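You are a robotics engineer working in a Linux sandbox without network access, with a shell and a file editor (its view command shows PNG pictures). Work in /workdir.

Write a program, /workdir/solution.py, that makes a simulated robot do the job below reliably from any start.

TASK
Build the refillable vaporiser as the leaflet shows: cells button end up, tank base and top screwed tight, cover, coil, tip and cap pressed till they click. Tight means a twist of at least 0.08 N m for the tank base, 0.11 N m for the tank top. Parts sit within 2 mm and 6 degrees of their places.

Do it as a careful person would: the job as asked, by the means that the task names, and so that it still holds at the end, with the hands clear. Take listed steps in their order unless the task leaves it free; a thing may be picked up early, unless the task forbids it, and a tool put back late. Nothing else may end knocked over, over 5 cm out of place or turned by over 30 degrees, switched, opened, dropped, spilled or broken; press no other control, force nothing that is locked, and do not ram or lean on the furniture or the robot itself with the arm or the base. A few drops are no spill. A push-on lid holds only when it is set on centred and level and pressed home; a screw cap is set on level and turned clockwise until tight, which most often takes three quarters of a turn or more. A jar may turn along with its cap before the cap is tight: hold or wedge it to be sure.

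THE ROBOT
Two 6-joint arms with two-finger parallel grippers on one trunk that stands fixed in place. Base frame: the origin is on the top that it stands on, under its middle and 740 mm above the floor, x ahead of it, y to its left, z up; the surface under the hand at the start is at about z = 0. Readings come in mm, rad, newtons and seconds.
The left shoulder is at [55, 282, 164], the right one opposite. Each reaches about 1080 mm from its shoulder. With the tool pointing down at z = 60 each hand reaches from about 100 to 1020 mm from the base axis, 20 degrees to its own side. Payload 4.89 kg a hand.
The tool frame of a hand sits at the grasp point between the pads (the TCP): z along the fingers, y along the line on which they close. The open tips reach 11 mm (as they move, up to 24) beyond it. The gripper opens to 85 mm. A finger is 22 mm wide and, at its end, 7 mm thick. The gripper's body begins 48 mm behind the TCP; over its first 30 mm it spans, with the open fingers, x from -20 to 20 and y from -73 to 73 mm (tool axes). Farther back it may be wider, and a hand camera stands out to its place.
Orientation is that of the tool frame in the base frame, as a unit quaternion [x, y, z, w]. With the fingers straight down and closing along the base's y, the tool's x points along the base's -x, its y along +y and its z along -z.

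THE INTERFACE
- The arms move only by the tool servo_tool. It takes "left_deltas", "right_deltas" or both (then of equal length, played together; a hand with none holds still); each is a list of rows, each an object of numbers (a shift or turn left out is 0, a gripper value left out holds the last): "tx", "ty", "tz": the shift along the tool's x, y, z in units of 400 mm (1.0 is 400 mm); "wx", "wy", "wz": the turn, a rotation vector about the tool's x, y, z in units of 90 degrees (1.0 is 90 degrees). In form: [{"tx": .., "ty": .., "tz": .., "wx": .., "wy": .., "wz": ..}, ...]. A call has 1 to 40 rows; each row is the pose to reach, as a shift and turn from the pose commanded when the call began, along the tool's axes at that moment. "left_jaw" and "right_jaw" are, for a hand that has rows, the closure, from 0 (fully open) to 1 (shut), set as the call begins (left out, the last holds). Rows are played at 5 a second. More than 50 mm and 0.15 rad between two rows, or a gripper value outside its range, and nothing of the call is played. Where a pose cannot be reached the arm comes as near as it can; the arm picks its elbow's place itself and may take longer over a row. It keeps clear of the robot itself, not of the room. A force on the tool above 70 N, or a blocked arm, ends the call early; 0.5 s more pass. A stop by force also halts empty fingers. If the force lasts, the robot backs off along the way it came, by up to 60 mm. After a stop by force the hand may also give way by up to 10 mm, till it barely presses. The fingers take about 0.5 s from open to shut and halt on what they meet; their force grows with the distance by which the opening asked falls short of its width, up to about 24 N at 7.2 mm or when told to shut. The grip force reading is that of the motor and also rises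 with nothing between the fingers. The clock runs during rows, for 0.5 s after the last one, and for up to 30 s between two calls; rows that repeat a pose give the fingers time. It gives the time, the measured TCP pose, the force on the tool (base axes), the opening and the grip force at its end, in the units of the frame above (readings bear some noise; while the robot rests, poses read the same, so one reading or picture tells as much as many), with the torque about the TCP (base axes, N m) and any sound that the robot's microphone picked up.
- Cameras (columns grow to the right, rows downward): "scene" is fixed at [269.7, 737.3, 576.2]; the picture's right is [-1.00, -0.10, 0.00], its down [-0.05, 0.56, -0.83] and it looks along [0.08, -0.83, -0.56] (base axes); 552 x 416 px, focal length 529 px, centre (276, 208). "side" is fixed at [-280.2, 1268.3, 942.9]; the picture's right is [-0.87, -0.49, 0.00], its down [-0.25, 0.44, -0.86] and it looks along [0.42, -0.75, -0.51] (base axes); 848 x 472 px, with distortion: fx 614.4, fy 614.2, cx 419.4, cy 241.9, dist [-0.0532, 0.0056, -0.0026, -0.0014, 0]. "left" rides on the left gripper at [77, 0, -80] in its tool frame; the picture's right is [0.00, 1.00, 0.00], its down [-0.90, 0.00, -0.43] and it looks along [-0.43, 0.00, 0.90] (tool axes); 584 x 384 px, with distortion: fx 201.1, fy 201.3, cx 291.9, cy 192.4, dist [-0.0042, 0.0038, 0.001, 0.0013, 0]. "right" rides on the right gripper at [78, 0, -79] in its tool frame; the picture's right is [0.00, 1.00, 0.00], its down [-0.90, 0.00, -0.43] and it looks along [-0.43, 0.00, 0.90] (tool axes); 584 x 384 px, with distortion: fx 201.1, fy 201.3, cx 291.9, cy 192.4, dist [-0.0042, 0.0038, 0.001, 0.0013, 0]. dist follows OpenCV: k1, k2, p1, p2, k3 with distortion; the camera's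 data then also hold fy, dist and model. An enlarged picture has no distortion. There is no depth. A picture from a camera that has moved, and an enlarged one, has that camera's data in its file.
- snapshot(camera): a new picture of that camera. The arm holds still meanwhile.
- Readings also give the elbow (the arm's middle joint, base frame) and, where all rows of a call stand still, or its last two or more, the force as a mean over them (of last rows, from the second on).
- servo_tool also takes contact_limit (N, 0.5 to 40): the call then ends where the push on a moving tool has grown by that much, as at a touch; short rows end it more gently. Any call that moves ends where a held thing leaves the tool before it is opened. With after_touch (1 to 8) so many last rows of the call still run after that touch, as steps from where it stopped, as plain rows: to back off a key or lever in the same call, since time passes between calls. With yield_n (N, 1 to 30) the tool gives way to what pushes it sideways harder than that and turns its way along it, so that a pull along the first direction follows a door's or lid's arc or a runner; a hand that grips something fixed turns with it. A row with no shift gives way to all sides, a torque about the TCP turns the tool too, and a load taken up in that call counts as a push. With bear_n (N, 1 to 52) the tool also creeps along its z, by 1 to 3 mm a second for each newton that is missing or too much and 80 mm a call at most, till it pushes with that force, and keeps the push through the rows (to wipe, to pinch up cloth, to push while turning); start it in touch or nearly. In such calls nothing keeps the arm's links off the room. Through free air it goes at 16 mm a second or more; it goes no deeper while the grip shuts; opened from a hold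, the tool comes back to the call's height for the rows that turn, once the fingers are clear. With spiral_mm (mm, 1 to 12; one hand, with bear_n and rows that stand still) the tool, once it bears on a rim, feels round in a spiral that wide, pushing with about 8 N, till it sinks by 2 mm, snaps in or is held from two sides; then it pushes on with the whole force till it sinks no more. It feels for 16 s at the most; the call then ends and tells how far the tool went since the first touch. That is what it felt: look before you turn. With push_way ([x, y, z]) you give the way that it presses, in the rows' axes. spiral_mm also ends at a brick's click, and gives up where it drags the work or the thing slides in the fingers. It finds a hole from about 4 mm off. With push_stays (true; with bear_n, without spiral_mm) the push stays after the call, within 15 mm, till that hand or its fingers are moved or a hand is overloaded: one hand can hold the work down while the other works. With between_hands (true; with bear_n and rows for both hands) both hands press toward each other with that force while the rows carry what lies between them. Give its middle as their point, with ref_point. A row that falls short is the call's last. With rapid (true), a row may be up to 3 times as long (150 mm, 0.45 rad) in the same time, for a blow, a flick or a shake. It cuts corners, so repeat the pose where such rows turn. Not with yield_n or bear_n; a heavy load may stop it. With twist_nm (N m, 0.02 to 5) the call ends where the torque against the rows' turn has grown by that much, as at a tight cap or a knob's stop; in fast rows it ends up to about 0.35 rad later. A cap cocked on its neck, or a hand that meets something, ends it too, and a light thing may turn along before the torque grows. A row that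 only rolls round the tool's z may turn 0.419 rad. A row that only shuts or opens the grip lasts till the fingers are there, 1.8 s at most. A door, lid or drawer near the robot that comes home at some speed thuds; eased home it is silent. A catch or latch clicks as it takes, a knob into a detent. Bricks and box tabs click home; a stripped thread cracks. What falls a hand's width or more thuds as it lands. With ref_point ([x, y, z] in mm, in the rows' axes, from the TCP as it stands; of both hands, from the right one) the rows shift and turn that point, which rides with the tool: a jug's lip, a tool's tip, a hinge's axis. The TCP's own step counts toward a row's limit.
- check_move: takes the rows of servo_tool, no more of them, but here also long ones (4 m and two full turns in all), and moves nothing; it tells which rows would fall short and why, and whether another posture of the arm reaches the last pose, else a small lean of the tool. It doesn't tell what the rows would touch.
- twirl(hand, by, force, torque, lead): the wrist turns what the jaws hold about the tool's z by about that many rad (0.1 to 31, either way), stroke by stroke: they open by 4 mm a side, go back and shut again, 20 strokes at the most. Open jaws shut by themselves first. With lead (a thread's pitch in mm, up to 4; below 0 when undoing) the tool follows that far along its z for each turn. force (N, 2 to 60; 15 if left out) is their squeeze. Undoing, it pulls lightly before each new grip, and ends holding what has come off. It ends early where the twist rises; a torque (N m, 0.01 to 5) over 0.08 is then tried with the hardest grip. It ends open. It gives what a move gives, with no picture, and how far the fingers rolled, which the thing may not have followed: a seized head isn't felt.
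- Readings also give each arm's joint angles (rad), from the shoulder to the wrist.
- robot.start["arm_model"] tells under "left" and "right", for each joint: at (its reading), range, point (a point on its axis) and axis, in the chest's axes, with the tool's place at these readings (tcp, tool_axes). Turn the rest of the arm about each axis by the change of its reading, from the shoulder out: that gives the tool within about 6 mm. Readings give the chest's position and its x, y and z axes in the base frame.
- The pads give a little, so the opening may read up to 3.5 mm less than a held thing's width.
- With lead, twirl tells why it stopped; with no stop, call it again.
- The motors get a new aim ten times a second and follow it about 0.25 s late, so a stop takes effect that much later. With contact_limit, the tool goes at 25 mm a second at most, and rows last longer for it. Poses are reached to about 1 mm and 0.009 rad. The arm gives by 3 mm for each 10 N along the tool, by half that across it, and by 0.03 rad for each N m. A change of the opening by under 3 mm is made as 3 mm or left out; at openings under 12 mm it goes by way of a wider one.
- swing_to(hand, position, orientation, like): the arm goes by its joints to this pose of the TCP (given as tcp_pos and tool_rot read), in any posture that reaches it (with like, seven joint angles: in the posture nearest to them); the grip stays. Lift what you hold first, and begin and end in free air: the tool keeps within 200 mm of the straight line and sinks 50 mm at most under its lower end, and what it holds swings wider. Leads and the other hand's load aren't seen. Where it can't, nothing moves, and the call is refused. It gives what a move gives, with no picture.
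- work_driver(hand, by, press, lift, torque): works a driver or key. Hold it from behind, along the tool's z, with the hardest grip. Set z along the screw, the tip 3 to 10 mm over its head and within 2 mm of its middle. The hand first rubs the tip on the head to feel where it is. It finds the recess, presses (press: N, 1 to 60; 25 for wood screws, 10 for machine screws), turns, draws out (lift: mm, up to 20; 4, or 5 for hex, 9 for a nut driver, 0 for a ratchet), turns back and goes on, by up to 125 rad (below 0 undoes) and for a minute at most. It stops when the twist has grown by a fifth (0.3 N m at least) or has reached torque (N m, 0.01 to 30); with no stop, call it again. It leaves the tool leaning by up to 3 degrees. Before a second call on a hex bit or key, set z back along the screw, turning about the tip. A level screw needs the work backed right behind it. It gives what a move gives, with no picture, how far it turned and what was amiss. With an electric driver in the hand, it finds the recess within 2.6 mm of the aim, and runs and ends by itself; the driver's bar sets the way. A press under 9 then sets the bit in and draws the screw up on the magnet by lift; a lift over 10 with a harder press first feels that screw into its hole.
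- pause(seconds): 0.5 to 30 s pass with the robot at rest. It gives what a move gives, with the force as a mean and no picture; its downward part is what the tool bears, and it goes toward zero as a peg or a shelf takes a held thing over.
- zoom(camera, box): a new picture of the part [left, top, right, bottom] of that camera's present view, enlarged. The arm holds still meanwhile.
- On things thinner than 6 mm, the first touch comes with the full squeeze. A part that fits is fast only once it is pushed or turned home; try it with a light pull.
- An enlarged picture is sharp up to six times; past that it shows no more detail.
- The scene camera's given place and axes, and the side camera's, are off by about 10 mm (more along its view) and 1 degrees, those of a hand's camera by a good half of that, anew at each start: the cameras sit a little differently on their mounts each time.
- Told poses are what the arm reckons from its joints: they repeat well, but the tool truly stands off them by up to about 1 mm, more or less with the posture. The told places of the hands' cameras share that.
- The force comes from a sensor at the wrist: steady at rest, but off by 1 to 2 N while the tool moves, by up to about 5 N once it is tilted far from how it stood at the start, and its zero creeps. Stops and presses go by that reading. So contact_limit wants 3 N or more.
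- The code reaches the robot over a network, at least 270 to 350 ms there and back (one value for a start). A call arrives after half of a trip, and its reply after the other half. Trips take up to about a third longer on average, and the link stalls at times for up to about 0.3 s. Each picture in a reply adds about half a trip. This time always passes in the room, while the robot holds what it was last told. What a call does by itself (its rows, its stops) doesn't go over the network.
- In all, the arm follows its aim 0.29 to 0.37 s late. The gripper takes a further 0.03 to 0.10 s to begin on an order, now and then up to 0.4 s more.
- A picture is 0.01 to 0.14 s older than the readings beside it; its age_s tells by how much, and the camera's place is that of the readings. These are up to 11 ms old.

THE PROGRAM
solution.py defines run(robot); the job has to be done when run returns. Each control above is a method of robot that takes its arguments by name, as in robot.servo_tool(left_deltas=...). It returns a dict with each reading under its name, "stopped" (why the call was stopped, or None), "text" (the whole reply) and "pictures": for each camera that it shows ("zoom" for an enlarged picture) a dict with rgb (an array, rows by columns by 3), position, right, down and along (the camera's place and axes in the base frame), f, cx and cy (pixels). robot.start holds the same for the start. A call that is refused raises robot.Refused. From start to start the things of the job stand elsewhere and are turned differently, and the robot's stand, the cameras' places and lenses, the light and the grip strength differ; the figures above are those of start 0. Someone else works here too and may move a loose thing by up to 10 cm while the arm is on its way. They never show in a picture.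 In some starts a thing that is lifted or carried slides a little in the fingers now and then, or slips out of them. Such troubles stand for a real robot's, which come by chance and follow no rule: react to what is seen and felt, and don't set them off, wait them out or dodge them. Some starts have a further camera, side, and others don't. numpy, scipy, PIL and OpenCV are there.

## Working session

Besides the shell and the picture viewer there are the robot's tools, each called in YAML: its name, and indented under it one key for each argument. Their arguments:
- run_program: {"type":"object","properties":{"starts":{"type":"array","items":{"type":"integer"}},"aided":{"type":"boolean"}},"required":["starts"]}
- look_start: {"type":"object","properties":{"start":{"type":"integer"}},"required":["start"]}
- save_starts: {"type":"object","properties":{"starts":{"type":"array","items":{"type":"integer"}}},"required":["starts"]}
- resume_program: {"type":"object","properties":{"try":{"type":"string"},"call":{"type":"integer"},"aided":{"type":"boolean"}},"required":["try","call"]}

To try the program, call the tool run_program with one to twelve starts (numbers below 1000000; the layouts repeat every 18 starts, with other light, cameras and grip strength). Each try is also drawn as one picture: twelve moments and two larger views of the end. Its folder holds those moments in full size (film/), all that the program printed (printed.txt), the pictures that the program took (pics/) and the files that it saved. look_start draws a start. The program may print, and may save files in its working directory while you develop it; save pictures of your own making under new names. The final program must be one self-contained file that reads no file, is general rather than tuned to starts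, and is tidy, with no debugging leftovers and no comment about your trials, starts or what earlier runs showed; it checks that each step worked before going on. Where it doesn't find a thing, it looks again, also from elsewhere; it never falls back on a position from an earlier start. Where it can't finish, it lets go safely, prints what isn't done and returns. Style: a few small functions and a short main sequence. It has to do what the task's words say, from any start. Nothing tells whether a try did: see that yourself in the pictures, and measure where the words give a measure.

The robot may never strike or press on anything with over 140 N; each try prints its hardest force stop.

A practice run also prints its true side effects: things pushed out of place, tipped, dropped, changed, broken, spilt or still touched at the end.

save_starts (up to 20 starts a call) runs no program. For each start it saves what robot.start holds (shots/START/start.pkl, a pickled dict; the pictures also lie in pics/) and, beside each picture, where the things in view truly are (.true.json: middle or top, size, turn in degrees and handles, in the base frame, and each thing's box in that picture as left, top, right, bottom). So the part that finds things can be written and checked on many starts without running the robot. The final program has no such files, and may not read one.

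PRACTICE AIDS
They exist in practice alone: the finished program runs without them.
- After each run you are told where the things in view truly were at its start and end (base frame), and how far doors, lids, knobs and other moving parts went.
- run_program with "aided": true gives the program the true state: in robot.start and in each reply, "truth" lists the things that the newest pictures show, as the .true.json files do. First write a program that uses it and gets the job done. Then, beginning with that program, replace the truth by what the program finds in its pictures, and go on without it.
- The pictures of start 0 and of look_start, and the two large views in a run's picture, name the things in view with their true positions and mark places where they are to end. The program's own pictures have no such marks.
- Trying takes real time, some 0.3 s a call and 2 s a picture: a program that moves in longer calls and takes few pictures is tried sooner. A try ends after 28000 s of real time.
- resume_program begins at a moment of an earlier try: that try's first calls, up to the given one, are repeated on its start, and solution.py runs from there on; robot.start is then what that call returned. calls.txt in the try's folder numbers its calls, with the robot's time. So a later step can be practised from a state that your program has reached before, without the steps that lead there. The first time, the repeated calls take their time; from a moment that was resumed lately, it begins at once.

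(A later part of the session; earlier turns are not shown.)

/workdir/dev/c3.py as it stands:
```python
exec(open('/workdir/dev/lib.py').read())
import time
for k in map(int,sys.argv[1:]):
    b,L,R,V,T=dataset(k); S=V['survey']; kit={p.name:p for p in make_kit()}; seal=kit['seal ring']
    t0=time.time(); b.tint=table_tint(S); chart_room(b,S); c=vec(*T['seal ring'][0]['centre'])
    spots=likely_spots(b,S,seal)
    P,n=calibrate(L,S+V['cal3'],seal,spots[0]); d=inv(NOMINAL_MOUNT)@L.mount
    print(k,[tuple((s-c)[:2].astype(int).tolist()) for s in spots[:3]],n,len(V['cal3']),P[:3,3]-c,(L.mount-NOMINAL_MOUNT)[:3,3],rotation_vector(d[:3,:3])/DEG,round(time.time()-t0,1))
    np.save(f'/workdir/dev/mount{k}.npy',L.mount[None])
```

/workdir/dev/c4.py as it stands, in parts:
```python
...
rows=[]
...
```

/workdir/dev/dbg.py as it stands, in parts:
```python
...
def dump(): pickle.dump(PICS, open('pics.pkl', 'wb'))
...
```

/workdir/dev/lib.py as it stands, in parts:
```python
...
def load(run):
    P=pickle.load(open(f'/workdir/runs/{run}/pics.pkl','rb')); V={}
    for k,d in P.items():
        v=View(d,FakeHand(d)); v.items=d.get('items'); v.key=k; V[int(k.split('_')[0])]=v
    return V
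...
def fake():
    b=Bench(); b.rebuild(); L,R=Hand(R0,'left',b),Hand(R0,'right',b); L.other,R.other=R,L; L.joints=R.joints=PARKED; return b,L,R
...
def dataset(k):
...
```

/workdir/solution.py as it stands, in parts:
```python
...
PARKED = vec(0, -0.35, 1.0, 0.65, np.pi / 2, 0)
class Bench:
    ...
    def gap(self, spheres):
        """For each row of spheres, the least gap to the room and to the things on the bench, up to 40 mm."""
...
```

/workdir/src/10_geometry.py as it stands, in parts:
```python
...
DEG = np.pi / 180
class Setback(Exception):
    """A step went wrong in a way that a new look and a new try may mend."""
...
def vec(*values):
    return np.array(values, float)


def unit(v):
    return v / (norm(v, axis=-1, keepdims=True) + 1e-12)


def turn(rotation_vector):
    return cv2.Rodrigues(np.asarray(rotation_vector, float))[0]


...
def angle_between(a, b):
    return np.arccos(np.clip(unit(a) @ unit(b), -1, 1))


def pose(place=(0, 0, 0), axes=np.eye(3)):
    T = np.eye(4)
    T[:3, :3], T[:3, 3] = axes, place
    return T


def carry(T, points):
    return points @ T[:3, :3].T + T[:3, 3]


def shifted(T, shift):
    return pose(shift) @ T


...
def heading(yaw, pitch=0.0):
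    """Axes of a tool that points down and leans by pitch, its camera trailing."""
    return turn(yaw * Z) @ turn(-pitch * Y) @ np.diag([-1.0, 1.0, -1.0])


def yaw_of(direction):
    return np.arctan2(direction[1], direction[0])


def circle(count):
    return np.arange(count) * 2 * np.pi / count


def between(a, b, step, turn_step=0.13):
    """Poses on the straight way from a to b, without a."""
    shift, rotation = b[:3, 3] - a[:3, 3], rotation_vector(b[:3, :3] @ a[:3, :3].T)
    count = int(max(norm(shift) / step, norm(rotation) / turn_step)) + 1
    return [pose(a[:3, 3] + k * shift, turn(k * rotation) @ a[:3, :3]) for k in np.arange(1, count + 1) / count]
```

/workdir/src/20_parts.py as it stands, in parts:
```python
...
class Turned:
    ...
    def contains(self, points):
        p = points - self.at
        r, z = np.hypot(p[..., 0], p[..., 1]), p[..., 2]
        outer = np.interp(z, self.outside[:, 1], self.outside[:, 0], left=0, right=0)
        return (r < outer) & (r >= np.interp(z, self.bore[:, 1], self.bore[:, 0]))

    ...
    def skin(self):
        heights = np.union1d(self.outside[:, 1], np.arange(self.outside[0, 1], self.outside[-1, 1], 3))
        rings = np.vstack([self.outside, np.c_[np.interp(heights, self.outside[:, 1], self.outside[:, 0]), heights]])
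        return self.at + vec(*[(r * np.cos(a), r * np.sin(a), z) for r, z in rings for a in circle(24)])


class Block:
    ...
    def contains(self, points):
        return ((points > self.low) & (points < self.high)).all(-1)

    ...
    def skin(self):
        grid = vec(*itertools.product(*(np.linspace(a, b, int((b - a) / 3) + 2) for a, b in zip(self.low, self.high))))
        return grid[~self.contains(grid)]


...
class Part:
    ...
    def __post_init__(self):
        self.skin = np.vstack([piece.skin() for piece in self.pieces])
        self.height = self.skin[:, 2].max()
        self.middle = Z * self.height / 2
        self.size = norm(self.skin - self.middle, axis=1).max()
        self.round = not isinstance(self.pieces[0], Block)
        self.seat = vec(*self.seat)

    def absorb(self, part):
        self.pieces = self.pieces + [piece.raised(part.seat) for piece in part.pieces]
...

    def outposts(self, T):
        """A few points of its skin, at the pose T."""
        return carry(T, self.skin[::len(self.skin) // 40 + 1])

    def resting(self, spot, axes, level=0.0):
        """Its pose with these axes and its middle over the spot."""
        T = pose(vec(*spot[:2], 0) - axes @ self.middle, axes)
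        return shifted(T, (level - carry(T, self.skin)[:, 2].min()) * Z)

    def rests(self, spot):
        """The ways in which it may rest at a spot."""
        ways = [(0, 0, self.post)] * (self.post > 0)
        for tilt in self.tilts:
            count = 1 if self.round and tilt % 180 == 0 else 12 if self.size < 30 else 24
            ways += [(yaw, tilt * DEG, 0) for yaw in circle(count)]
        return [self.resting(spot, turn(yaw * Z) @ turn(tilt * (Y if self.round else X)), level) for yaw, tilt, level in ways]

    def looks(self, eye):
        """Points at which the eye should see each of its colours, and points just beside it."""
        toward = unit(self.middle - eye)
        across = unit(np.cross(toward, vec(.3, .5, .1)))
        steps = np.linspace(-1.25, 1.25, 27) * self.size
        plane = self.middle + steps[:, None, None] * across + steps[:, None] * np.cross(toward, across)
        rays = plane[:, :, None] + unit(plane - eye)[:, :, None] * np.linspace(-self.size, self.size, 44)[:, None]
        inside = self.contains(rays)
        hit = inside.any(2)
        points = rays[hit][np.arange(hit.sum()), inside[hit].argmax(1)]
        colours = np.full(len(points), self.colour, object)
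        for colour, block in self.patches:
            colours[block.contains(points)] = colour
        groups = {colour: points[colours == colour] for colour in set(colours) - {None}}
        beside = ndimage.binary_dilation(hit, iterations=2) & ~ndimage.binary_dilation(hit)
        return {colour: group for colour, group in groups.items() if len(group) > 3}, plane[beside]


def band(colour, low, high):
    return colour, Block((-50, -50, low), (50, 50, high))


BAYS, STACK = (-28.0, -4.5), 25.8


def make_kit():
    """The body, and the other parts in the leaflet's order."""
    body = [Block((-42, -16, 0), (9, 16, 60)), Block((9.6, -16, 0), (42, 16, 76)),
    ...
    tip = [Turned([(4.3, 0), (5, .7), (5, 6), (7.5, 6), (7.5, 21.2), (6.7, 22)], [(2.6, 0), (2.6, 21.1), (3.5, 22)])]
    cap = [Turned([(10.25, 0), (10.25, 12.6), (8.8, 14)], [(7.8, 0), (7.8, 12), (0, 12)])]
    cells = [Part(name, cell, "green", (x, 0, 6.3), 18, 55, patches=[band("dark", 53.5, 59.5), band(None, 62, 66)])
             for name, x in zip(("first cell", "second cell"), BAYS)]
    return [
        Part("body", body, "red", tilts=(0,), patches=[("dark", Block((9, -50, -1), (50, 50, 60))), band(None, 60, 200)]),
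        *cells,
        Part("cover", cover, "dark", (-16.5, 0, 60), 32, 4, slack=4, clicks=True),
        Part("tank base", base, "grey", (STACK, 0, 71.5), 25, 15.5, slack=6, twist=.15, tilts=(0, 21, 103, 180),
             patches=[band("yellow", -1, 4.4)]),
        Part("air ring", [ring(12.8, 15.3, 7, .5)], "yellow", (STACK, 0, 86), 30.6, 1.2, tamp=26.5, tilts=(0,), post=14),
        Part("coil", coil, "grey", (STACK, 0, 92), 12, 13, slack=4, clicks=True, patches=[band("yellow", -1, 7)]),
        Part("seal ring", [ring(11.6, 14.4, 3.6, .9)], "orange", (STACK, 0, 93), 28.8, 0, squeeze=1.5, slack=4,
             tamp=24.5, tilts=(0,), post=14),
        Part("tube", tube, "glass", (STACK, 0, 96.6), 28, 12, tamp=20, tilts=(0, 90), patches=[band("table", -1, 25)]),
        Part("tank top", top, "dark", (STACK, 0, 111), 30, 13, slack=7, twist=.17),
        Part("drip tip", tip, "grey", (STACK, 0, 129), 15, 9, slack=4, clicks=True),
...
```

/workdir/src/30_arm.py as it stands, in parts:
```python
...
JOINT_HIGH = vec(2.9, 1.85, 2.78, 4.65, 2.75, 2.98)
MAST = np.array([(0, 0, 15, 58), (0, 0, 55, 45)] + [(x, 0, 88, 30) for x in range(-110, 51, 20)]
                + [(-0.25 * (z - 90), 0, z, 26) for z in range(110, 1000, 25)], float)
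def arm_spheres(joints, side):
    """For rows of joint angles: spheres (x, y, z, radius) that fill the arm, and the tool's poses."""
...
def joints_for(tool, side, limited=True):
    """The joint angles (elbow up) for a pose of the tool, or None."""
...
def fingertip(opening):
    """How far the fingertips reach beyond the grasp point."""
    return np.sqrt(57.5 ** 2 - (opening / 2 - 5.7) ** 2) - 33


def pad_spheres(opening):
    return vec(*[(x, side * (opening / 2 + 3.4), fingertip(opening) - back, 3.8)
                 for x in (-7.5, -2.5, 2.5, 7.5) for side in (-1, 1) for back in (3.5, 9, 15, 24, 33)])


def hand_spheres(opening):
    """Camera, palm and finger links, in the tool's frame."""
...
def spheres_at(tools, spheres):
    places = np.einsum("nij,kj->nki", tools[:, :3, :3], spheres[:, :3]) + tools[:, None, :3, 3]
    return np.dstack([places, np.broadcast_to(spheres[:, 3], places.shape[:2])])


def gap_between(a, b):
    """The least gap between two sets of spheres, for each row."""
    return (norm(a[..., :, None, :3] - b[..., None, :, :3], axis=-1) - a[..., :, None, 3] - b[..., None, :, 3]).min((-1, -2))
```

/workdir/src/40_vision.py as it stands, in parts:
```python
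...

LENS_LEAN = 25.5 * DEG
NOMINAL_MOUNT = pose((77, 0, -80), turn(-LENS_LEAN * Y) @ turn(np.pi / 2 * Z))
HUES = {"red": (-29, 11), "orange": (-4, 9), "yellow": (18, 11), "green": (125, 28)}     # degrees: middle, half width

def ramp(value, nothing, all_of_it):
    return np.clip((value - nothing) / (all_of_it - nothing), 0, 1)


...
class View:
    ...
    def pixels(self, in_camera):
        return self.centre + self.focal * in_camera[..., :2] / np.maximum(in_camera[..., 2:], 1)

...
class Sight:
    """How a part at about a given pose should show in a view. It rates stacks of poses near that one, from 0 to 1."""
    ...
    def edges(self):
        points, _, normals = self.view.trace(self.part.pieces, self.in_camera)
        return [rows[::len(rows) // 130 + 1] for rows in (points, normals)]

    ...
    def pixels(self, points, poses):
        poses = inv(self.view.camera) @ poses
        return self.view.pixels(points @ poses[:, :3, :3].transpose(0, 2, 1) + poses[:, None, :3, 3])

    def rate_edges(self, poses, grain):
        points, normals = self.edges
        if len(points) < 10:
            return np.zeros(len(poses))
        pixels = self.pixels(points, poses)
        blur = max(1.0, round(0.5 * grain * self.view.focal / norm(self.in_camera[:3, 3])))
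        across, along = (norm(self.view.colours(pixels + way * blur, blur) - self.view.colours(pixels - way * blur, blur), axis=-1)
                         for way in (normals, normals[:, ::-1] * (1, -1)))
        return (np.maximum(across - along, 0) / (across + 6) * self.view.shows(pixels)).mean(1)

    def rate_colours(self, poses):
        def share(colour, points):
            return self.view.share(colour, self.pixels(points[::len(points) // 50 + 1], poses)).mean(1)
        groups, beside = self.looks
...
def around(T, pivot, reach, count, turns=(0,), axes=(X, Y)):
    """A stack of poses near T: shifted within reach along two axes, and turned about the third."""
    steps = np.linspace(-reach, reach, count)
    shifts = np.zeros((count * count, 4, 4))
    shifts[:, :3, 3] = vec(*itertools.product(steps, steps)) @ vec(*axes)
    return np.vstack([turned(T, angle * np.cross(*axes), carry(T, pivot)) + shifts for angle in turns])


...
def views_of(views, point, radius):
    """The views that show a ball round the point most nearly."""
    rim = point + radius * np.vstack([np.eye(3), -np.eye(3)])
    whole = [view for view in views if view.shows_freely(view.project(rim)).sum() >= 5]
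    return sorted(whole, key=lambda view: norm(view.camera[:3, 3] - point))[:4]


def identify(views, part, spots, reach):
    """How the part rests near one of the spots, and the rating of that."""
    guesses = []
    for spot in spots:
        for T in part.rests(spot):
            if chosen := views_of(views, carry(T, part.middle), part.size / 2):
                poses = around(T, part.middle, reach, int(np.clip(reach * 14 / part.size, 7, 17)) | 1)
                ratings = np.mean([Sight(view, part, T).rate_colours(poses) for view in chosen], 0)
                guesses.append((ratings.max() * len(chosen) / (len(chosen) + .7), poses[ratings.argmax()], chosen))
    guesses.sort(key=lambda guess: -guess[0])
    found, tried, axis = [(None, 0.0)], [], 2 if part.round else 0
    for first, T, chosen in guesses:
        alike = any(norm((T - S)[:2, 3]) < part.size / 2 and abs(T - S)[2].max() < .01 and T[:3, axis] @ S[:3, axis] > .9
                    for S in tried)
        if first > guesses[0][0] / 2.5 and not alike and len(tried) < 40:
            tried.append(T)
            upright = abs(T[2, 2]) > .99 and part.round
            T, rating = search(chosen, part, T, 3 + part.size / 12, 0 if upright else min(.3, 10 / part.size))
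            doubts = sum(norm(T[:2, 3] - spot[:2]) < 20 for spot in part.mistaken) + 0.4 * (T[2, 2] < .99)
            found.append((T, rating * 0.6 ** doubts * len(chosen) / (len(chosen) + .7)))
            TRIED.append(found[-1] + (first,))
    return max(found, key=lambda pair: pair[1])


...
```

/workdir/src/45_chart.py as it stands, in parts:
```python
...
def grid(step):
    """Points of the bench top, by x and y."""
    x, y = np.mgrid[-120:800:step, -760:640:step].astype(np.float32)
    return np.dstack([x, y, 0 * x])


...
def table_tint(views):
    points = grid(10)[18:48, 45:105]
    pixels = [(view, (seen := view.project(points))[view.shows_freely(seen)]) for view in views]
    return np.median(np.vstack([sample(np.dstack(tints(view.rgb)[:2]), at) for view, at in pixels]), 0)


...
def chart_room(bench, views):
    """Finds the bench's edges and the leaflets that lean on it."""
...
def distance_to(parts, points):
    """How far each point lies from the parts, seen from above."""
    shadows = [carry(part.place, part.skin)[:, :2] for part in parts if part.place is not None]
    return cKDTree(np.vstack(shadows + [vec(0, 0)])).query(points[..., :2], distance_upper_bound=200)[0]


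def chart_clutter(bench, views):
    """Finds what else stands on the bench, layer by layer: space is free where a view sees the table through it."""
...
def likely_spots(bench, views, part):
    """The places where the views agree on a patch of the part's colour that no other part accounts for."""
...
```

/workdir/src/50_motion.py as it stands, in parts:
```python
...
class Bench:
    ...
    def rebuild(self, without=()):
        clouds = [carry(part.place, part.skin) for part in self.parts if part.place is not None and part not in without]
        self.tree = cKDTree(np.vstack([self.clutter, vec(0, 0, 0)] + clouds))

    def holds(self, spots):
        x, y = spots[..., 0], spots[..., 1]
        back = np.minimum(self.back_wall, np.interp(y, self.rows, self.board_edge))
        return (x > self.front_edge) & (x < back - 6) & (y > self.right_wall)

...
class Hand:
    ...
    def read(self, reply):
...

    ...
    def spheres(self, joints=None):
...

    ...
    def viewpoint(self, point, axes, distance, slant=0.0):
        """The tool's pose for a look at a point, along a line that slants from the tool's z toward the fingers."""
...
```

```bash
cd /workdir; python - <<'E'
s=open('src/20_parts.py').read()
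a=s.index('    def looks(self, eye):'); b=s.index('def band(')
s=s[:a]+'''    def looks(self, eye):
        """Points at which the eye should see each of its colours, and points just beside it."""
        yaw = yaw_of(eye)
        key = round(angle_between(eye - self.middle, Z), 1), 0 if self.round else round(yaw * 6) / 6
        if key not in self.silhouettes:
            self.silhouettes[key] = self.silhouette(turn(key[1] * Z) @ turn(key[0] * Y))
        groups, beside = self.silhouettes[key]
        spin = turn((key[1] - yaw) * self.round * Z)
        return {colour: group @ spin for colour, group in groups.items()}, beside @ spin

    def silhouette(self, axes):
        steps = np.linspace(-1.25, 1.25, 41) * self.size
        plane = steps[:, None, None] * axes[:, 0] + steps[:, None] * axes[:, 1]
        depths = np.linspace(-self.size, self.size, 60)[:, None]
        rays = self.middle + plane[:, :, None] + unit(plane - 260 * axes[:, 2])[:, :, None] * depths
        inside = self.contains(rays)
        hit = inside.any(2)
        points = rays[hit][np.arange(hit.sum()), inside[hit].argmax(1)]
        colours = np.full(len(points), self.colour, object)
        for colour, block in self.patches:
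            colours[block.contains(points)] = colour
        groups = {colour: points[colours == colour] for colour in set(colours) - {None}}
        beside = ndimage.binary_dilation(hit, iterations=3) & ~ndimage.binary_dilation(hit, iterations=2)
        return {colour: thinned(group, 40) for colour, group in groups.items() if len(group) > 3}, thinned(self.middle + plane[beside], 40)


'''+s[b:]
s=s.replace("        self.seat = vec(*self.seat)\n","        self.seat = vec(*self.seat)\n        self.silhouettes = {}\n")
s=s.replace("return carry(T, self.skin[::len(self.skin) // 40 + 1])","return carry(T, thinned(self.skin, 40))")
open('src/20_parts.py','w').write(s)
s=open('src/10_geometry.py').read()
s=s.replace('''def between(''','''def thinned(rows, count):
    """At most so many of the rows, spread evenly but without a pattern."""
    return rows[np.unique((np.arange(count) * 0.618034 % 1 * len(rows)).astype(int))] if len(rows) > count else rows


def between(''')
open('src/10_geometry.py','w').write(s)
s=open('src/40_vision.py').read()
s=s.replace("self.pixels(points[::len(points) // 50 + 1], poses)","self.pixels(points, poses)")
s=s.replace("return [rows[::len(rows) // 130 + 1] for rows in (points, normals)]","return thinned(points, 120), thinned(normals, 120)")
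s=s.replace('''        for T in part.rests(spot):
            if chosen := views_of(views, carry(T, part.middle), part.size / 2):
                poses = around(T, part.middle, reach, int(np.clip(reach * 14 / part.size, 7, 17)) | 1)
                ratings = np.mean([Sight(view, part, T).rate_colours(poses) for view in chosen], 0)
                guesses.append((ratings.max() * len(chosen) / (len(chosen) + .7), poses[ratings.argmax()], chosen))
''','''        chosen = views_of(views, vec(*spot[:2], part.height / 2), part.size / 2)
        for T in part.rests(spot) if chosen else ():
            poses = around(T, part.middle, reach, int(np.clip(reach * 12 / part.size, 7, 17)) | 1)
            ratings = np.mean([Sight(view, part, T).rate_colours(poses) for view in chosen], 0)
            guesses.append((ratings.max() * len(chosen) / (len(chosen) + .7), poses[ratings.argmax()], chosen))
''')
open('src/40_vision.py','w').write(s)
E
python dev/c4.py 0 1 2 3 4 5 6 7 8 > /tmp/a & python dev/c4.py 9 10 11 12 13 14 15 16 17 > /tmp/b; wait; cat /tmp/a /tmp/b
```

```text
0 33 body [0] 0.43/0.09 | cell [0] 0.23/0.06 | cell [0] 0.23/0.05 | ring [0] 0.30/0.16 | ring [2] 0.43/0.17 | cap [0] 0.56/0.16 | coil [1] 0.14/0.05 | tip [0] 0.27/0.14 | cover [0] 0.47/0.17 | top [0] 0.35/0.24 | base [4] 0.41/0.11 | tube [0] 0.19/0.07
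1 32 body [0] 0.44/0.07 | cell [0] 0.23/0.06 | cell [0] 0.16/0.04 | ring [0] 0.49/0.16 | ring [2] 0.42/0.18 | cap [0] 0.48/0.20 | coil [5] 0.16/0.09 | tip [0] 0.33/0.15 | cover [0] 0.50/0.20 | top [0] 0.42/0.12 | base [0] 0.41/0.13 | tube [0] 0.29/0.07
2 33 body [0] 0.44/0.11 | cell [0] 0.37/0.07 | cell [0] 0.32/0.07 | ring [0] 0.47/0.18 | ring [2] 0.38/0.16 | cap [0] 0.53/0.19 | coil [3] 0.11/0.08 | tip [0] 0.33/0.15 | cover [0] 0.48/0.19 | top [0] 0.21/0.16 | base [0] 0.26/0.13 | tube [0] 0.23/0.06
3 36 body [0] 0.38/0.15 | cell [0] 0.38/0.10 | cell [0] 0.30/0.06 | ring [0] 0.25/0.14 | ring [4] 0.35/0.15 | cap [0] 0.68/0.17 | coil [1] 0.17/0.00 | tip [0] 0.31/0.14 | cover [0] 0.52/0.11 | top [0] 0.41/0.13 | base [5] 0.31/0.12 | tube [0] 0.34/0.08
4 35 body [0] 0.37/0.08 | cell [0] 0.32/0.05 | cell [0] 0.29/0.04 | ring [0] 0.43/0.20 | ring [4] 0.31/0.14 | cap [0] 0.51/0.20 | coil [7] 0.14/0.06 | tip [0] 0.35/0.15 | cover [0] 0.48/0.26 | top [0] 0.39/0.16 | base [5] 0.25/0.11 | tube [0] 0.30/0.07
5 34 body [0] 0.28/0.09 | cell [0] 0.36/0.08 | cell [0] 0.24/0.08 | ring [0] 0.48/0.18 | ring [3] 0.54/0.18 | cap [0] 0.51/0.20 | coil [6] 0.17/0.06 | tip [0] 0.33/0.16 | cover [0] 0.37/0.18 | top [0] 0.39/0.17 | base [6] 0.25/0.10 | tube [0] 0.37/0.09
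6 36 body [0] 0.39/0.19 | cell [0] 0.36/0.08 | cell [0] 0.29/0.08 | ring [0] 0.52/0.00 | ring [4] 0.45/0.19 | cap [0] 0.59/0.19 | coil [4] 0.16/0.10 | tip [0] 0.34/0.16 | cover [0] 0.47/0.18 | top [0] 0.39/0.15 | base [11] 0.26/0.11 | tube [0] 0.34/0.09
7 35 body [0] 0.39/0.06 | cell [0] 0.28/0.08 | cell [0] 0.21/0.08 | ring [0] 0.56/0.18 | ring [3] 0.44/0.19 | cap [0] 0.55/0.18 | coil [4] 0.16/0.08 | tip [0] 0.37/0.14 | cover [0] 0.47/0.16 | top [0] 0.43/0.16 | base [6] 0.28/0.10 | tube [0] 0.40/0.10
8 32 body [0] 0.30/0.16 | cell [0] 0.30/0.12 | cell [0] 0.19/0.06 | ring [0] 0.57/0.19 | ring [2] 0.51/0.18 | cap [0] 0.65/0.15 | coil [3] 0.15/0.07 | tip [0] 0.26/0.15 | cover [0] 0.54/0.19 | top [0] 0.45/0.16 | base [6] 0.37/0.12 | tube [0] 0.32/0.09
9 30 body [0] 0.45/0.09 | cell [0] 0.29/0.13 | cell [0] 0.21/0.07 | ring [0] 0.56/0.20 | ring [2] 0.50/0.18 | cap [0] 0.66/0.16 | coil [1] 0.16/0.07 | tip [0] 0.29/0.14 | cover [0] 0.50/0.18 | top [0] 0.38/0.21 | base [7] 0.26/0.11 | tube [0] 0.21/0.06
10 33 body [0] 0.39/0.08 | cell [0] 0.36/0.06 | cell [0] 0.24/0.05 | ring [0] 0.51/0.16 | ring [2] 0.43/0.17 | cap [0] 0.64/0.17 | coil [4] 0.15/0.06 | tip [0] 0.27/0.14 | cover [0] 0.38/0.13 | top [0] 0.36/0.18 | base [7] 0.36/0.10 | tube [0] 0.16/0.05
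11 35 body [0] 0.34/0.10 | cell [0] 0.31/0.06 | cell [0] 0.22/0.05 | ring [0] 0.21/0.16 | ring [3] 0.43/0.16 | cap [0] 0.63/0.18 | coil [4] 0.18/0.07 | tip [0] 0.33/0.12 | cover [0] 0.23/0.09 | top [0] 0.43/0.11 | base [9] 0.35/0.12 | tube [0] 0.24/0.07
12 36 body [0] 0.25/0.07 | cell [0] 0.25/0.07 | cell [0] 0.22/0.06 | ring [0] 0.45/0.00 | ring [3] 0.50/0.16 | cap [0] 0.45/0.19 | coil [3] 0.16/0.08 | tip [0] 0.28/0.13 | cover [0] 0.43/0.16 | top [0] 0.39/0.22 | base [6] 0.33/0.10 | tube [1] 0.20/0.08
13 33 body [0] 0.30/0.13 | cell [0] 0.29/0.08 | cell [0] 0.23/0.08 | ring [0] 0.56/0.19 | ring [4] 0.48/0.13 | cap [0] 0.58/0.16 | coil [3] 0.19/0.05 | tip [0] 0.30/0.12 | cover [0] 0.46/0.17 | top [0] 0.39/0.17 | base [11] 0.22/0.11 | tube [0] 0.28/0.09
14 32 body [] 0.38/0.10 | cell [0] 0.36/0.08 | cell [0] 0.30/0.08 | ring [0] 0.62/0.00 | ring [3] 0.48/0.16 | cap [0] 0.61/0.17 | coil [4] 0.13/0.08 | tip [0] 0.37/0.14 | cover [0] 0.58/0.10 | top [0] 0.40/0.20 | base [7] 0.41/0.12 | tube [0] 0.23/0.07
15 35 body [0] 0.39/0.10 | cell [0] 0.41/0.04 | cell [0] 0.37/0.00 | ring [0] 0.51/0.00 | ring [3] 0.47/0.19 | cap [0] 0.57/0.19 | coil [7] 0.15/0.04 | tip [0] 0.37/0.15 | cover [0] 0.61/0.20 | top [0] 0.46/0.18 | base [9] 0.29/0.12 | tube [1] 0.28/0.12
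16 35 body [0] 0.33/0.09 | cell [0] 0.41/0.09 | cell [0] 0.21/0.04 | ring [0] 0.56/0.24 | ring [3] 0.55/0.10 | cap [2] 0.48/0.19 | coil [6] 0.13/0.08 | tip [0] 0.35/0.16 | cover [0] 0.50/0.13 | top [0] 0.42/0.14 | base [6] 0.25/0.10 | tube [0] 0.28/0.12
17 31 body [0] 0.54/0.09 | cell [0] 0.40/0.08 | cell [0] 0.32/0.04 | ring [0] 0.62/0.00 | ring [2] 0.50/0.17 | cap [0] 0.63/0.18 | coil [2] 0.20/0.11 | tip [0] 0.31/0.15 | cover [0] 0.45/0.21 | top [0] 0.38/0.12 | base [7] 0.36/0.13 | tube [0] 0.27/0.08
```

```bash
cd /workdir
cat > src/60_planning.py <<'E'
# ------------------------------------------------------------------ planning

PITCHES = vec(-70, -55, -40, -20, 0, 20, 35) * DEG
LEEWAY = 12         # by how much the jaws open wider than a part


def raised_over(T, opening, height):
    """The tool's pose, raised till the pads clear a height."""
    return shifted(T, max(height + 18 - carry(T, pad_spheres(opening)[:, :3])[:, 2].min(), 20) * Z)


def room_to_descend(hand, poses, opening, height, load=None):
    """For each of the tool's poses, the least gap on the way down to it from over a height."""
    ways = [(T, (T + (above := raised_over(T, opening, height))) / 2, above) for T in poses]
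    return hand.room([T for way in ways for T in way], opening, load).reshape(-1, 3).min(1)


def handiness(hand, poses, gaps):
    """Rates poses by their room, and a little by how near they are to the arm's posture."""
    moves = [abs(joints_for(T, hand.side, limited=False) - hand.joints).max() for T in poses]
    return np.minimum(gaps, 18) + 0.1 * gaps - vec(*moves)


def upright_grasp(hand, part, least):
    """The best pose in which to take a part as it is built in, or None."""
    poses = [part.place @ pose(part.gripped_at(), heading(yaw)) for yaw in circle(24 if part.round else 2)]
    poses = [T for T in poses if T[2, 2] < -.9 and abs(T[2, 1]) < .1]
    if poses:
        gaps = room_to_descend(hand, poses, part.width + LEEWAY, part.top())
        if gaps.max() >= least:
            return poses[np.argmax(handiness(hand, poses, gaps) - 99 * (gaps < least))]
    return None


def sides(part):
    """The headings and widths at which the jaws can close on a part as it rests."""
    axes, widths = part.place[:3, :3].T, np.ptp(part.skin, axis=0)
    if part.round:
        return [(yaw, widths[0]) for yaw in (circle(16) if abs(axes[2, 2]) > .99 else yaw_of(axes[2]) + circle(2))]
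    return [(yaw_of(axes[k]) + np.pi / 2 + half, widths[k])
            for k in (0, 1) for half in circle(2) if abs(axes[k, 2]) < .1 and widths[k] < 60]


def firmest_hold(part, width, taken, left):
    """The pose in the fingers at which the pads cover most of a part's girth, and yet stay off the bench
    where it is taken and where it is left. These two are the tool's axes there."""
    axes, tip = taken.T @ part.place[:3, :3], fingertip(width)
    girth = part.girth() @ axes.T
    places = vec(*itertools.product(range(-30, 31), [0], range(-25, 35))) + tip * Z - girth.mean(0)
    points = places[:, None] + girth
    covered = ramp(np.minimum(10.5 - abs(points[..., 0]), tip - points[..., 2]), 0, 2.5) * (points[..., 2] > tip - 25)
    corners = vec((-8, 0, tip - 4), (8, 0, tip - 4))
    heights = np.min([(corners @ R[2]).min() - 3 - places @ R[2] - (part.skin @ (R[2] @ axes)).min() for R in (taken, left)], 0)
    lever = norm(places + axes @ part.middle - (tip - 6) * Z, axis=1)
    firmness = np.minimum(covered.sum(1), 14) + 0.5 * np.minimum(heights, 3) - 0.1 * lever - 99 * (heights < .8)
    hold = pose(places[firmness.argmax()], axes)
    free = gap_between(hand_spheres(width)[:4], np.c_[part.outposts(hold), np.zeros(40)]) > 0
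    return hold if free and heights[firmness.argmax()] >= .8 and covered[firmness.argmax()].sum() > .3 * min(len(girth), 12) else None


def shifting_grasps(hand, part, least):
    """Ways to take a part and set it down more upright, best first: the tool's pose, the width, the pitch at the end."""
    options = []
    for (yaw, width), pitch in itertools.product(sides(part), PITCHES):
        axis = turn(-yaw * Z) @ part.place[:3, 2]
        lean = np.arctan2(axis[0], axis[2])
        for goal in {0, lean} | ({np.pi / 2, -np.pi / 2} if abs(lean) > 2.5 else set()):
            last = pitch + (lean - goal + np.pi) % (2 * np.pi) - np.pi
            if PITCHES[0] - .02 < last < PITCHES[-1] + .02:
                options.append((yaw, width, pitch, last, abs(goal)))
    found = []
    for yaw, width, pitch, last, lean in options:
        if (hold := firmest_hold(part, width, heading(yaw, pitch), heading(yaw, last))) is not None:
            T = part.place @ inv(hold)
            if (gap := room_to_descend(hand, [T], width + LEEWAY, part.top())[0]) >= least:
                found.append((min(gap, 12) - 30 * lean - 6 * max(abs(pitch), abs(last)), T, width, last))
    return [option[1:] for option in sorted(found, key=lambda option: -option[0])]


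def free_spots(bench, part):
    """Places in the middle of the bench with room round them, best first."""
    spots = grid(20)
    spots = spots[bench.holds(spots + 90 * X) & (spots[..., 0] > 130) & (abs(spots[..., 1] - 60) < 270)]
    room = np.minimum(bench.tree.query(spots + 5 * Z)[0], distance_to(bench.parts[:1], spots) - 40 * (part is not bench.parts[0]))
    merit = np.minimum(room, 75 + part.size) - 0.08 * norm(spots - (280, 80, 0), axis=1)
    return spots[np.argsort(-merit)[:40]]


def landing(hand, part, hold, width, pitch):
    """The tool's pose in which to set a held part down on a free spot, or None."""
    for least, spot in itertools.product((14, 5), free_spots(hand.bench, part)):
        poses = [part.resting(spot, heading(yaw, pitch) @ hold[:3, :3]) @ inv(hold) for yaw in circle(16)]
        gaps = room_to_descend(hand, poses, width + LEEWAY, 2 * part.size, part.outposts(hold))
        for k in np.argsort(-handiness(hand, poses, gaps)):
            if gaps[k] >= least and (part is not hand.bench.parts[0] or workable(hand, poses[k] @ hold, least)):
                return poses[k]
    return None


def seat_poses(body_place, part, yaws):
    return [body_place @ pose(part.seat + part.gripped_at(), heading(yaw)) for yaw in yaws]


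def seat_room(hand, poses):
    """For poses of the tool at a seat, the least gap there and where the camera looks down on that seat."""
    lookouts = [hand.viewpoint(T[:3, 3], T[:3, :3], LOOKING_DISTANCE) for T in poses]
    return np.minimum(hand.room(poses, 45), hand.room(lookouts, 45))


def free_roll(hand, T):
    """The range of turns about its own z, from this pose, through which the tool is free."""
    turns = np.arange(-60, 61) * 0.1
    joints = joints_for(T, hand.side, limited=False) - hand.side * turns[:, None] * np.eye(6)[5]
    blocked = turns[(abs(joints[:, 5]) > JOINT_HIGH[5] - .1) | (hand.gaps(joints, 45, touching=True) < 6)]
    return blocked[blocked < 0].max(initial=-6) + .1, blocked[blocked > 0].min(initial=6) - .1


def workable(hand, body_place, least):
    """Whether the hand can build all the remaining parts into a body that stands there."""
    for part in hand.bench.parts[1:]:
        poses = seat_poses(body_place, part, circle(part.headings))
        gaps = seat_room(hand, poses)
        if gaps.max() < least or part.twist and np.ptp(free_roll(hand, poses[gaps.argmax()])) < 2:
            return False
    return True


def lookouts(hand, point, wanted_yaw):
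    """Two poses from which to measure what lies at a point: from straight above if there is room, and from aslant."""
    for pitch in vec(0, -20, 20, -40, 35) * DEG:
        yaws = wanted_yaw + circle(24)
        pairs = [[hand.viewpoint(point, heading(yaw, pitch), LOOKING_DISTANCE, slant) for slant in (0, .5)] for yaw in yaws]
        gaps = hand.room(sum(pairs, []), 85).reshape(-1, 2).min(1)
        if gaps.max() > 6:
            return pairs[np.argmax(np.minimum(gaps, 15) + 4 * np.cos(yaws - wanted_yaw) - 99 * (gaps <= 6))]
    raise Setback(f"the {hand.name} hand finds no place to look from")


E
python - <<'E'
s=open('/workdir/src/20_parts.py').read()
s=s.replace('''    def outposts(self, T):''','''    def gripped_at(self):
        return (self.grip + fingertip(self.width)) * Z

    def girth(self):
        """Points on its axis, a millimetre apart, where it is widest."""
        widest = self.skin[np.hypot(*self.skin[:, :2].T) > self.skin[:, 0].max() - .01, 2] if self.round else (0, min(self.height, 58))
        return np.arange(min(widest), max(widest) + .1)[:, None] * Z

    def top(self):
        return carry(self.place, self.skin)[:, 2].max()

    def outposts(self, T):''')
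s=s.replace("        self.seat = vec(*self.seat)\n","        self.seat = vec(*self.seat)\n        self.headings = 24 if self.seat[0] == STACK else 2      # at which the fingers can bring it to its seat\n")
s=s.replace("tilts=(0, 21, 103, 180)","tilts=(0, 21, 90, 103, 180)")
open('/workdir/src/20_parts.py','w').write(s)
s=open('/workdir/src/10_geometry.py').read()
s=s.replace("return rows[np.unique((np.arange(count) * 0.618034 % 1 * len(rows)).astype(int))] if len(rows) > count else rows","return rows[(np.arange(count) * 0.618034 % 1 * len(rows)).astype(int)] if len(rows) > count else rows")
open('/workdir/src/10_geometry.py','w').write(s)
s=open('/workdir/src/40_vision.py').read()
s=s.replace("LENS_LEAN = 25.5 * DEG\n","LENS_LEAN = 25.5 * DEG\nLOOKING_DISTANCE = 215\n")
open('/workdir/src/40_vision.py','w').write(s)
E
cat > dev/c5.py <<'E'
# cache identified scenes
exec(open('/workdir/dev/lib.py').read())
ORDER=['body','first cell','second cell','seal ring','air ring','dust cap','coil','drip tip','cover','tank top','tank base','tube']
for k in map(int,sys.argv[1:]):
    b,L,R,V,T=dataset(k); S=V['survey']; kit={p.name:p for p in make_kit()}; b.parts=list(kit.values())
    L.mount=np.load(f'/workdir/dev/mount{k}.npy')[0]
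    b.tint=table_tint(S); chart_room(b,S)
    for n in ORDER:
        p=kit[n]; p.place,r=identify(S,p,likely_spots(b,S,p)[:16],8+p.size/2)
    chart_clutter(b,S+V['cal3'])
    pickle.dump(dict(places={n:p.place for n,p in kit.items()},bench={a:getattr(b,a) for a in('front_edge','back_wall','right_wall','rows','board_edge','clutter')},mount=L.mount),open(f'/workdir/dev/scene{k}.pkl','wb'))
E
cat >> dev/lib.py <<'E'
def scene(k):
    b,L,R=fake(); d=pickle.load(open(f'/workdir/dev/scene{k}.pkl','rb')); b.parts=make_kit(); vars(b).update(d['bench']); b.level=0; L.mount=d['mount']
    for p in b.parts: p.place=d['places'][p.name]
    return b,L,R
E
python dev/c5.py 0 1 2 3 4 5 6 7 8 > /tmp/a & python dev/c5.py 9 10 11 12 13 14 15 16 17 > /tmp/b; wait; cat /tmp/a /tmp/b
cat > dev/p2.py <<'E'
exec(open('/workdir/dev/lib.py').read())
import time
for k in map(int,sys.argv[1:]):
    b,L,R=scene(k); t0=time.time(); out=[]; body=b.parts[0]
    b.rebuild([body]); w=workable(L,body.place,8)
    for p in list(b.parts):
        if p is body and w: continue
        b.rebuild(); note=''
        try: lookouts(L,carry(p.place,p.middle),0)
        except Setback: note='NOLOOK '
        b.rebuild([p]); g=None if p is body else upright_grasp(L,p,2)
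        if g is None:
            o=shifting_grasps(L,p,2); land=None
            for T,width,last in o[:5]:
                land=landing(L,p,inv(T)@p.place,width,last)
                if land is not None: break
            note+='NONE' if land is None else 'shift(%d of %d: %.0f>%.0f up%.1f at %s)'%(0,len(o),np.degrees(np.arcsin(-T[2,0])),last/DEG,(land@inv(T)@p.place)[2,2],(land@inv(T)@p.place)[:2,3].astype(int))
        if note: out.append(p.name.split()[-1]+' '+note)
        if p is not body: p.place=None
    print(k,round(time.time()-t0),' | '.join(out),flush=True)
E
python dev/p2.py 0 1 2 3 4 5 6 7 8 > /tmp/a & python dev/p2.py 9 10 11 12 13 14 15 16 17 > /tmp/b; wait; cat /tmp/a /tmp/b
```

```text
0 2 coil shift(0 of 12: -55>35 up1.0 at [160  60]) | tip shift(0 of 11: 35>-55 up1.0 at [200  79])
1 5 coil shift(0 of 10: 20>-70 up1.0 at [220 120]) | tip shift(0 of 12: 20>-70 up1.0 at [240  60])
2 4 coil shift(0 of 8: 35>-55 up1.0 at [219 -59]) | top shift(0 of 2: -40>-40 up1.0 at [220 -60]) | tip shift(0 of 8: 20>-70 up1.0 at [220 -60])
3 3 coil shift(0 of 5: -55>35 up1.0 at [260 100]) | tip shift(0 of 10: 20>-70 up1.0 at [259 100])
4 5 cover shift(0 of 12: -0>0 up1.0 at [179  80]) | coil shift(0 of 10: 20>-70 up1.0 at [199 100]) | tube shift(0 of 40: -20>-20 up1.0 at [200 120]) | tip shift(0 of 12: 20>-70 up1.0 at [200 100])
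5 4 coil shift(0 of 10: 35>-55 up1.0 at [159  20]) | top shift(0 of 13: 20>20 up1.0 at [199   0]) | tip shift(0 of 10: 20>-70 up1.0 at [200   0]) | cap shift(0 of 12: 35>35 up1.0 at [219   0])
6 5 body shift(0 of 4: -0>0 up1.0 at [140   0]) | base shift(0 of 3: 35>35 up1.0 at [200  20]) | coil shift(0 of 8: 20>-70 up1.0 at [179  39]) | tip shift(0 of 6: -0>0 up0.0 at [212  72]) | cap shift(0 of 28: 20>20 up1.0 at [219  79])
7 2 coil NONE | tip shift(0 of 6: 35>-55 up1.0 at [160 180])
8 2 coil shift(0 of 4: -0>0 up0.0 at [290  30]) | tube shift(0 of 10: 20>20 up1.0 at [299  39]) | tip shift(0 of 5: 0>0 up0.0 at [292  32])
9 3 body NONE | cell shift(0 of 2: 20>20 up0.0 at [127 209]) | cover shift(0 of 6: 20>20 up1.0 at [140 220]) | base shift(0 of 9: 35>35 up1.0 at [160 200]) | coil shift(0 of 11: 35>-55 up1.0 at [200  40]) | tip shift(0 of 6: -0>0 up0.0 at [284  90])
10 1 coil shift(0 of 5: -0>0 up0.0 at [314  47]) | tip shift(0 of 5: -0>0 up0.0 at [275  69])
11 4 base shift(0 of 83: 35>-55 up-0.0 at [334 -34]) | coil shift(0 of 5: 0>0 up0.0 at [330 -29]) | tip shift(0 of 5: 20>-70 up1.0 at [340 -20])
12 5 coil shift(0 of 4: -55>35 up1.0 at [160 119]) | top shift(0 of 10: 20>20 up1.0 at [159 140]) | tip shift(0 of 6: 20>-70 up1.0 at [160 139]) | cap NOLOOK shift(0 of 2: 20>20 up1.0 at [160 119])
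13 4 base shift(0 of 8: 35>35 up1.0 at [259  40]) | coil shift(0 of 6: -0>0 up0.0 at [374 292]) | tube shift(0 of 19: 20>20 up1.0 at [400 300]) | tip shift(0 of 6: 0>0 up0.0 at [252  32])
14 3 body shift(0 of 3: 35>35 up1.0 at [420 280]) | coil shift(0 of 12: 35>-55 up1.0 at [180  80]) | tip shift(0 of 5: -0>0 up0.0 at [252  32])
15 2 coil shift(0 of 10: 35>-55 up1.0 at [219 160]) | tip shift(0 of 8: 0>0 up0.0 at [215 170])
16 3 cover shift(0 of 5: 20>20 up1.0 at [160 200]) | coil shift(0 of 2: -40>-40 up0.0 at [165 167]) | tube shift(0 of 14: 35>35 up1.0 at [160 200]) | tip shift(0 of 10: 35>-55 up1.0 at [160 179]) | cap shift(0 of 11: 20>20 up1.0 at [160 180])
17 2 coil shift(0 of 12: 35>-55 up1.0 at [200 280]) | tip shift(0 of 2: -70>20 up1.0 at [180 -60])
```

```bash
cd /workdir; cat > dev/p3.py <<'E'
exec(open('/workdir/dev/lib.py').read())
def parts_of(self,joints,opening,load=None):
    arm, tools = arm_spheres(joints, self.side)
    hand, tips = spheres_at(tools, hand_spheres(opening)), spheres_at(tools,pad_spheres(opening))
    moving = np.hstack([arm[:, 4:] + (0, 0, 0, 4), hand]); ev=np.hstack([moving,tips]); s=np.hstack([arm[:, 1:3], moving, tips[:, ::7]])
    return dict(bench=self.bench.gap(ev)[0],floor=(moving[...,2]-moving[...,3]).min()+5,mast=gap_between(s,MAST+(0,0,0,6))[0],other=gap_between(s,self.other.spheres(PARKED)+(0,0,0,6))[0],self=gap_between(np.hstack([arm[:, 22:], hand, tips[:, ::7]]), arm[:, :10])[0]-5,cam=gap_between(hand[:, :1], arm[:, 14:25])[0])
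if __name__=='__main__':
  for k,n in ((7,'coil'),(9,'body'),(12,'dust cap'),(4,'tube'),(5,'tank top'),(5,'dust cap'),(2,'tank top'),(6,'tank base'),(16,'coil')):
    b,L,R=scene(k); p=[q for q in b.parts if q.name==n][0]; b.rebuild([p]); print(k,n,p.place[:3,3],p.place[:3,2] if p.round else p.place[:3,0])
    for h in (L,R):
        res=[]
        for (yaw,width),pitch in itertools.product(sides(p),PITCHES):
            hold=firmest_hold(p,width,heading(yaw,pitch),heading(yaw,pitch))
            if hold is None: continue
            T=p.place@inv(hold); j=joints_for(T,h.side)
            if j is None: continue
            d=parts_of(h,j[None],width+12); w=min(d,key=d.get); res.append((round(room_to_descend(h,[T],width+12,p.top())[0]),round(d[w]),w,round(yaw/DEG),round(pitch/DEG)))
        try: lookouts(h,carry(p.place,p.middle),0); look=True
        except Setback: look=False
        print('   ',h.name,look,len(res),sorted(res,reverse=True)[:4],sorted([r for r in res if r[4]==0],reverse=True)[:1])
E
python dev/p3.py
```

```text
7 coil [ 139.35 -371.11    6.  ] [ 0.87 -0.5   0.  ]
    left True 10 [(-9, -9, 'other', 150, 20), (-25, -25, 'other', 150, 0), (-48, -44, 'other', -30, -20), (-71, -71, 'other', 150, -70)] [(-25, -25, 'other', 150, 0)]
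    right True 4 [(-2, 0, 'self', -30, -70), (-3, 1, 'self', 150, 35), (-15, -13, 'self', -30, -55), (-59, -57, 'self', -30, -40)] []
9 body [  24.41 -203.08    0.  ] [0.33 0.94 0.  ]
    left True 13 [(-10, -10, 'mast', 251, 35), (-15, -15, 'other', 431, -40), (-18, -18, 'mast', 251, 20), (-20, -20, 'mast', 431, -55)] [(-33, -33, 'other', 251, 0)]
    right False 5 [(-2, -2, 'bench', 431, -40), (-3, -3, 'bench', 431, -55), (-34, -34, 'mast', 431, -70), (-106, -58, 'bench', 431, -20)] [(-214, -179, 'bench', 431, 0)]
12 dust cap [ -29.04 -205.54    0.  ] [0. 0. 1.]
    left False 102 [(8, 8, 'mast', 0, 20), (7, 18, 'other', 22, 20), (-2, 1, 'other', 202, -20), (-6, -3, 'mast', 337, 20)] [(-28, -22, 'other', 337, 0)]
    right True 50 [(20, 20, 'floor', 315, 20), (20, 20, 'floor', 292, 20), (20, 20, 'floor', 135, -20), (20, 20, 'floor', 112, -20)] []
4 tube [172.12 215.35   0.  ] [0. 0. 1.]
    left True 51 [(24, 24, 'floor', 247, -20), (24, 24, 'floor', 225, -20), (24, 24, 'floor', 68, 20), (24, 24, 'floor', 45, 20)] []
    right True 99 [(20, 20, 'mast', 90, 35), (19, 19, 'bench', 202, 20), (15, 15, 'bench', 90, 20), (14, 14, 'bench', 158, 20)] [(10, 10, 'other', 180, 0)]
5 tank top [ 74.57 -55.24   0.  ] [0. 0. 1.]
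    left True 104 [(21, 21, 'bench', 135, 35), (20, 20, 'bench', 315, -40), (17, 22, 'mast', 135, 20), (17, 17, 'bench', 315, -55)] [(-9, -9, 'mast', 135, 0)]
    right True 93 [(21, 21, 'bench', 135, 35), (20, 20, 'bench', 315, -40), (17, 22, 'mast', 135, 20), (17, 17, 'self', 315, -55)] [(-9, -9, 'mast', 135, 0)]
5 dust cap [ 133.65 -240.68    0.  ] [0. 0. 1.]
    left True 100 [(19, 19, 'floor', 247, 35), (17, 17, 'floor', 45, -55), (15, 15, 'bench', 0, -55), (13, 13, 'bench', 22, -55)] [(-37, -37, 'other', 337, 0)]
    right True 43 [(20, 20, 'floor', 292, 20), (20, 20, 'floor', 270, 20), (20, 20, 'floor', 247, 20), (20, 20, 'floor', 225, 20)] []
2 tank top [ 573.51 -209.59    0.  ] [0. 0. 1.]
    left True 80 [(3, 3, 'bench', 225, -40), (2, 2, 'cam', 225, -55), (2, 2, 'bench', 45, 35), (1, 1, 'bench', 45, 20)] [(-1, -1, 'bench', 68, 0)]
    right True 105 [(3, 3, 'bench', 225, -40), (2, 2, 'bench', 45, 35), (1, 1, 'bench', 45, 20), (-1, -1, 'bench', 68, 20)] [(-1, -1, 'bench', 68, 0)]
6 tank base [  74.47 -221.88    0.  ] [0. 0. 1.]
    left True 101 [(6, 6, 'mast', 247, 35), (3, 18, 'other', 225, 35), (3, 3, 'bench', 22, -70), (-4, -4, 'bench', 0, -70)] [(-59, -59, 'other', 292, 0)]
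    right True 45 [(22, 22, 'floor', 202, 20), (21, 21, 'floor', 337, 35), (21, 21, 'floor', 315, 35), (21, 21, 'floor', 270, 35)] []
16 coil [121.97  -0.33   6.  ] [-0.94 -0.33  0.  ]
    left True 14 [(-3, -3, 'bench', 19, -40), (-6, -6, 'bench', 19, -55), (-7, -7, 'bench', -161, 20), (-9, -9, 'mast', 19, -20)] [(-11, -11, 'mast', -161, 0)]
    right True 14 [(-3, -3, 'bench', 19, -40), (-6, -6, 'bench', 19, -55), (-7, -7, 'bench', -161, 20), (-9, -9, 'mast', 19, -20)] [(-11, -11, 'mast', -161, 0)]
```

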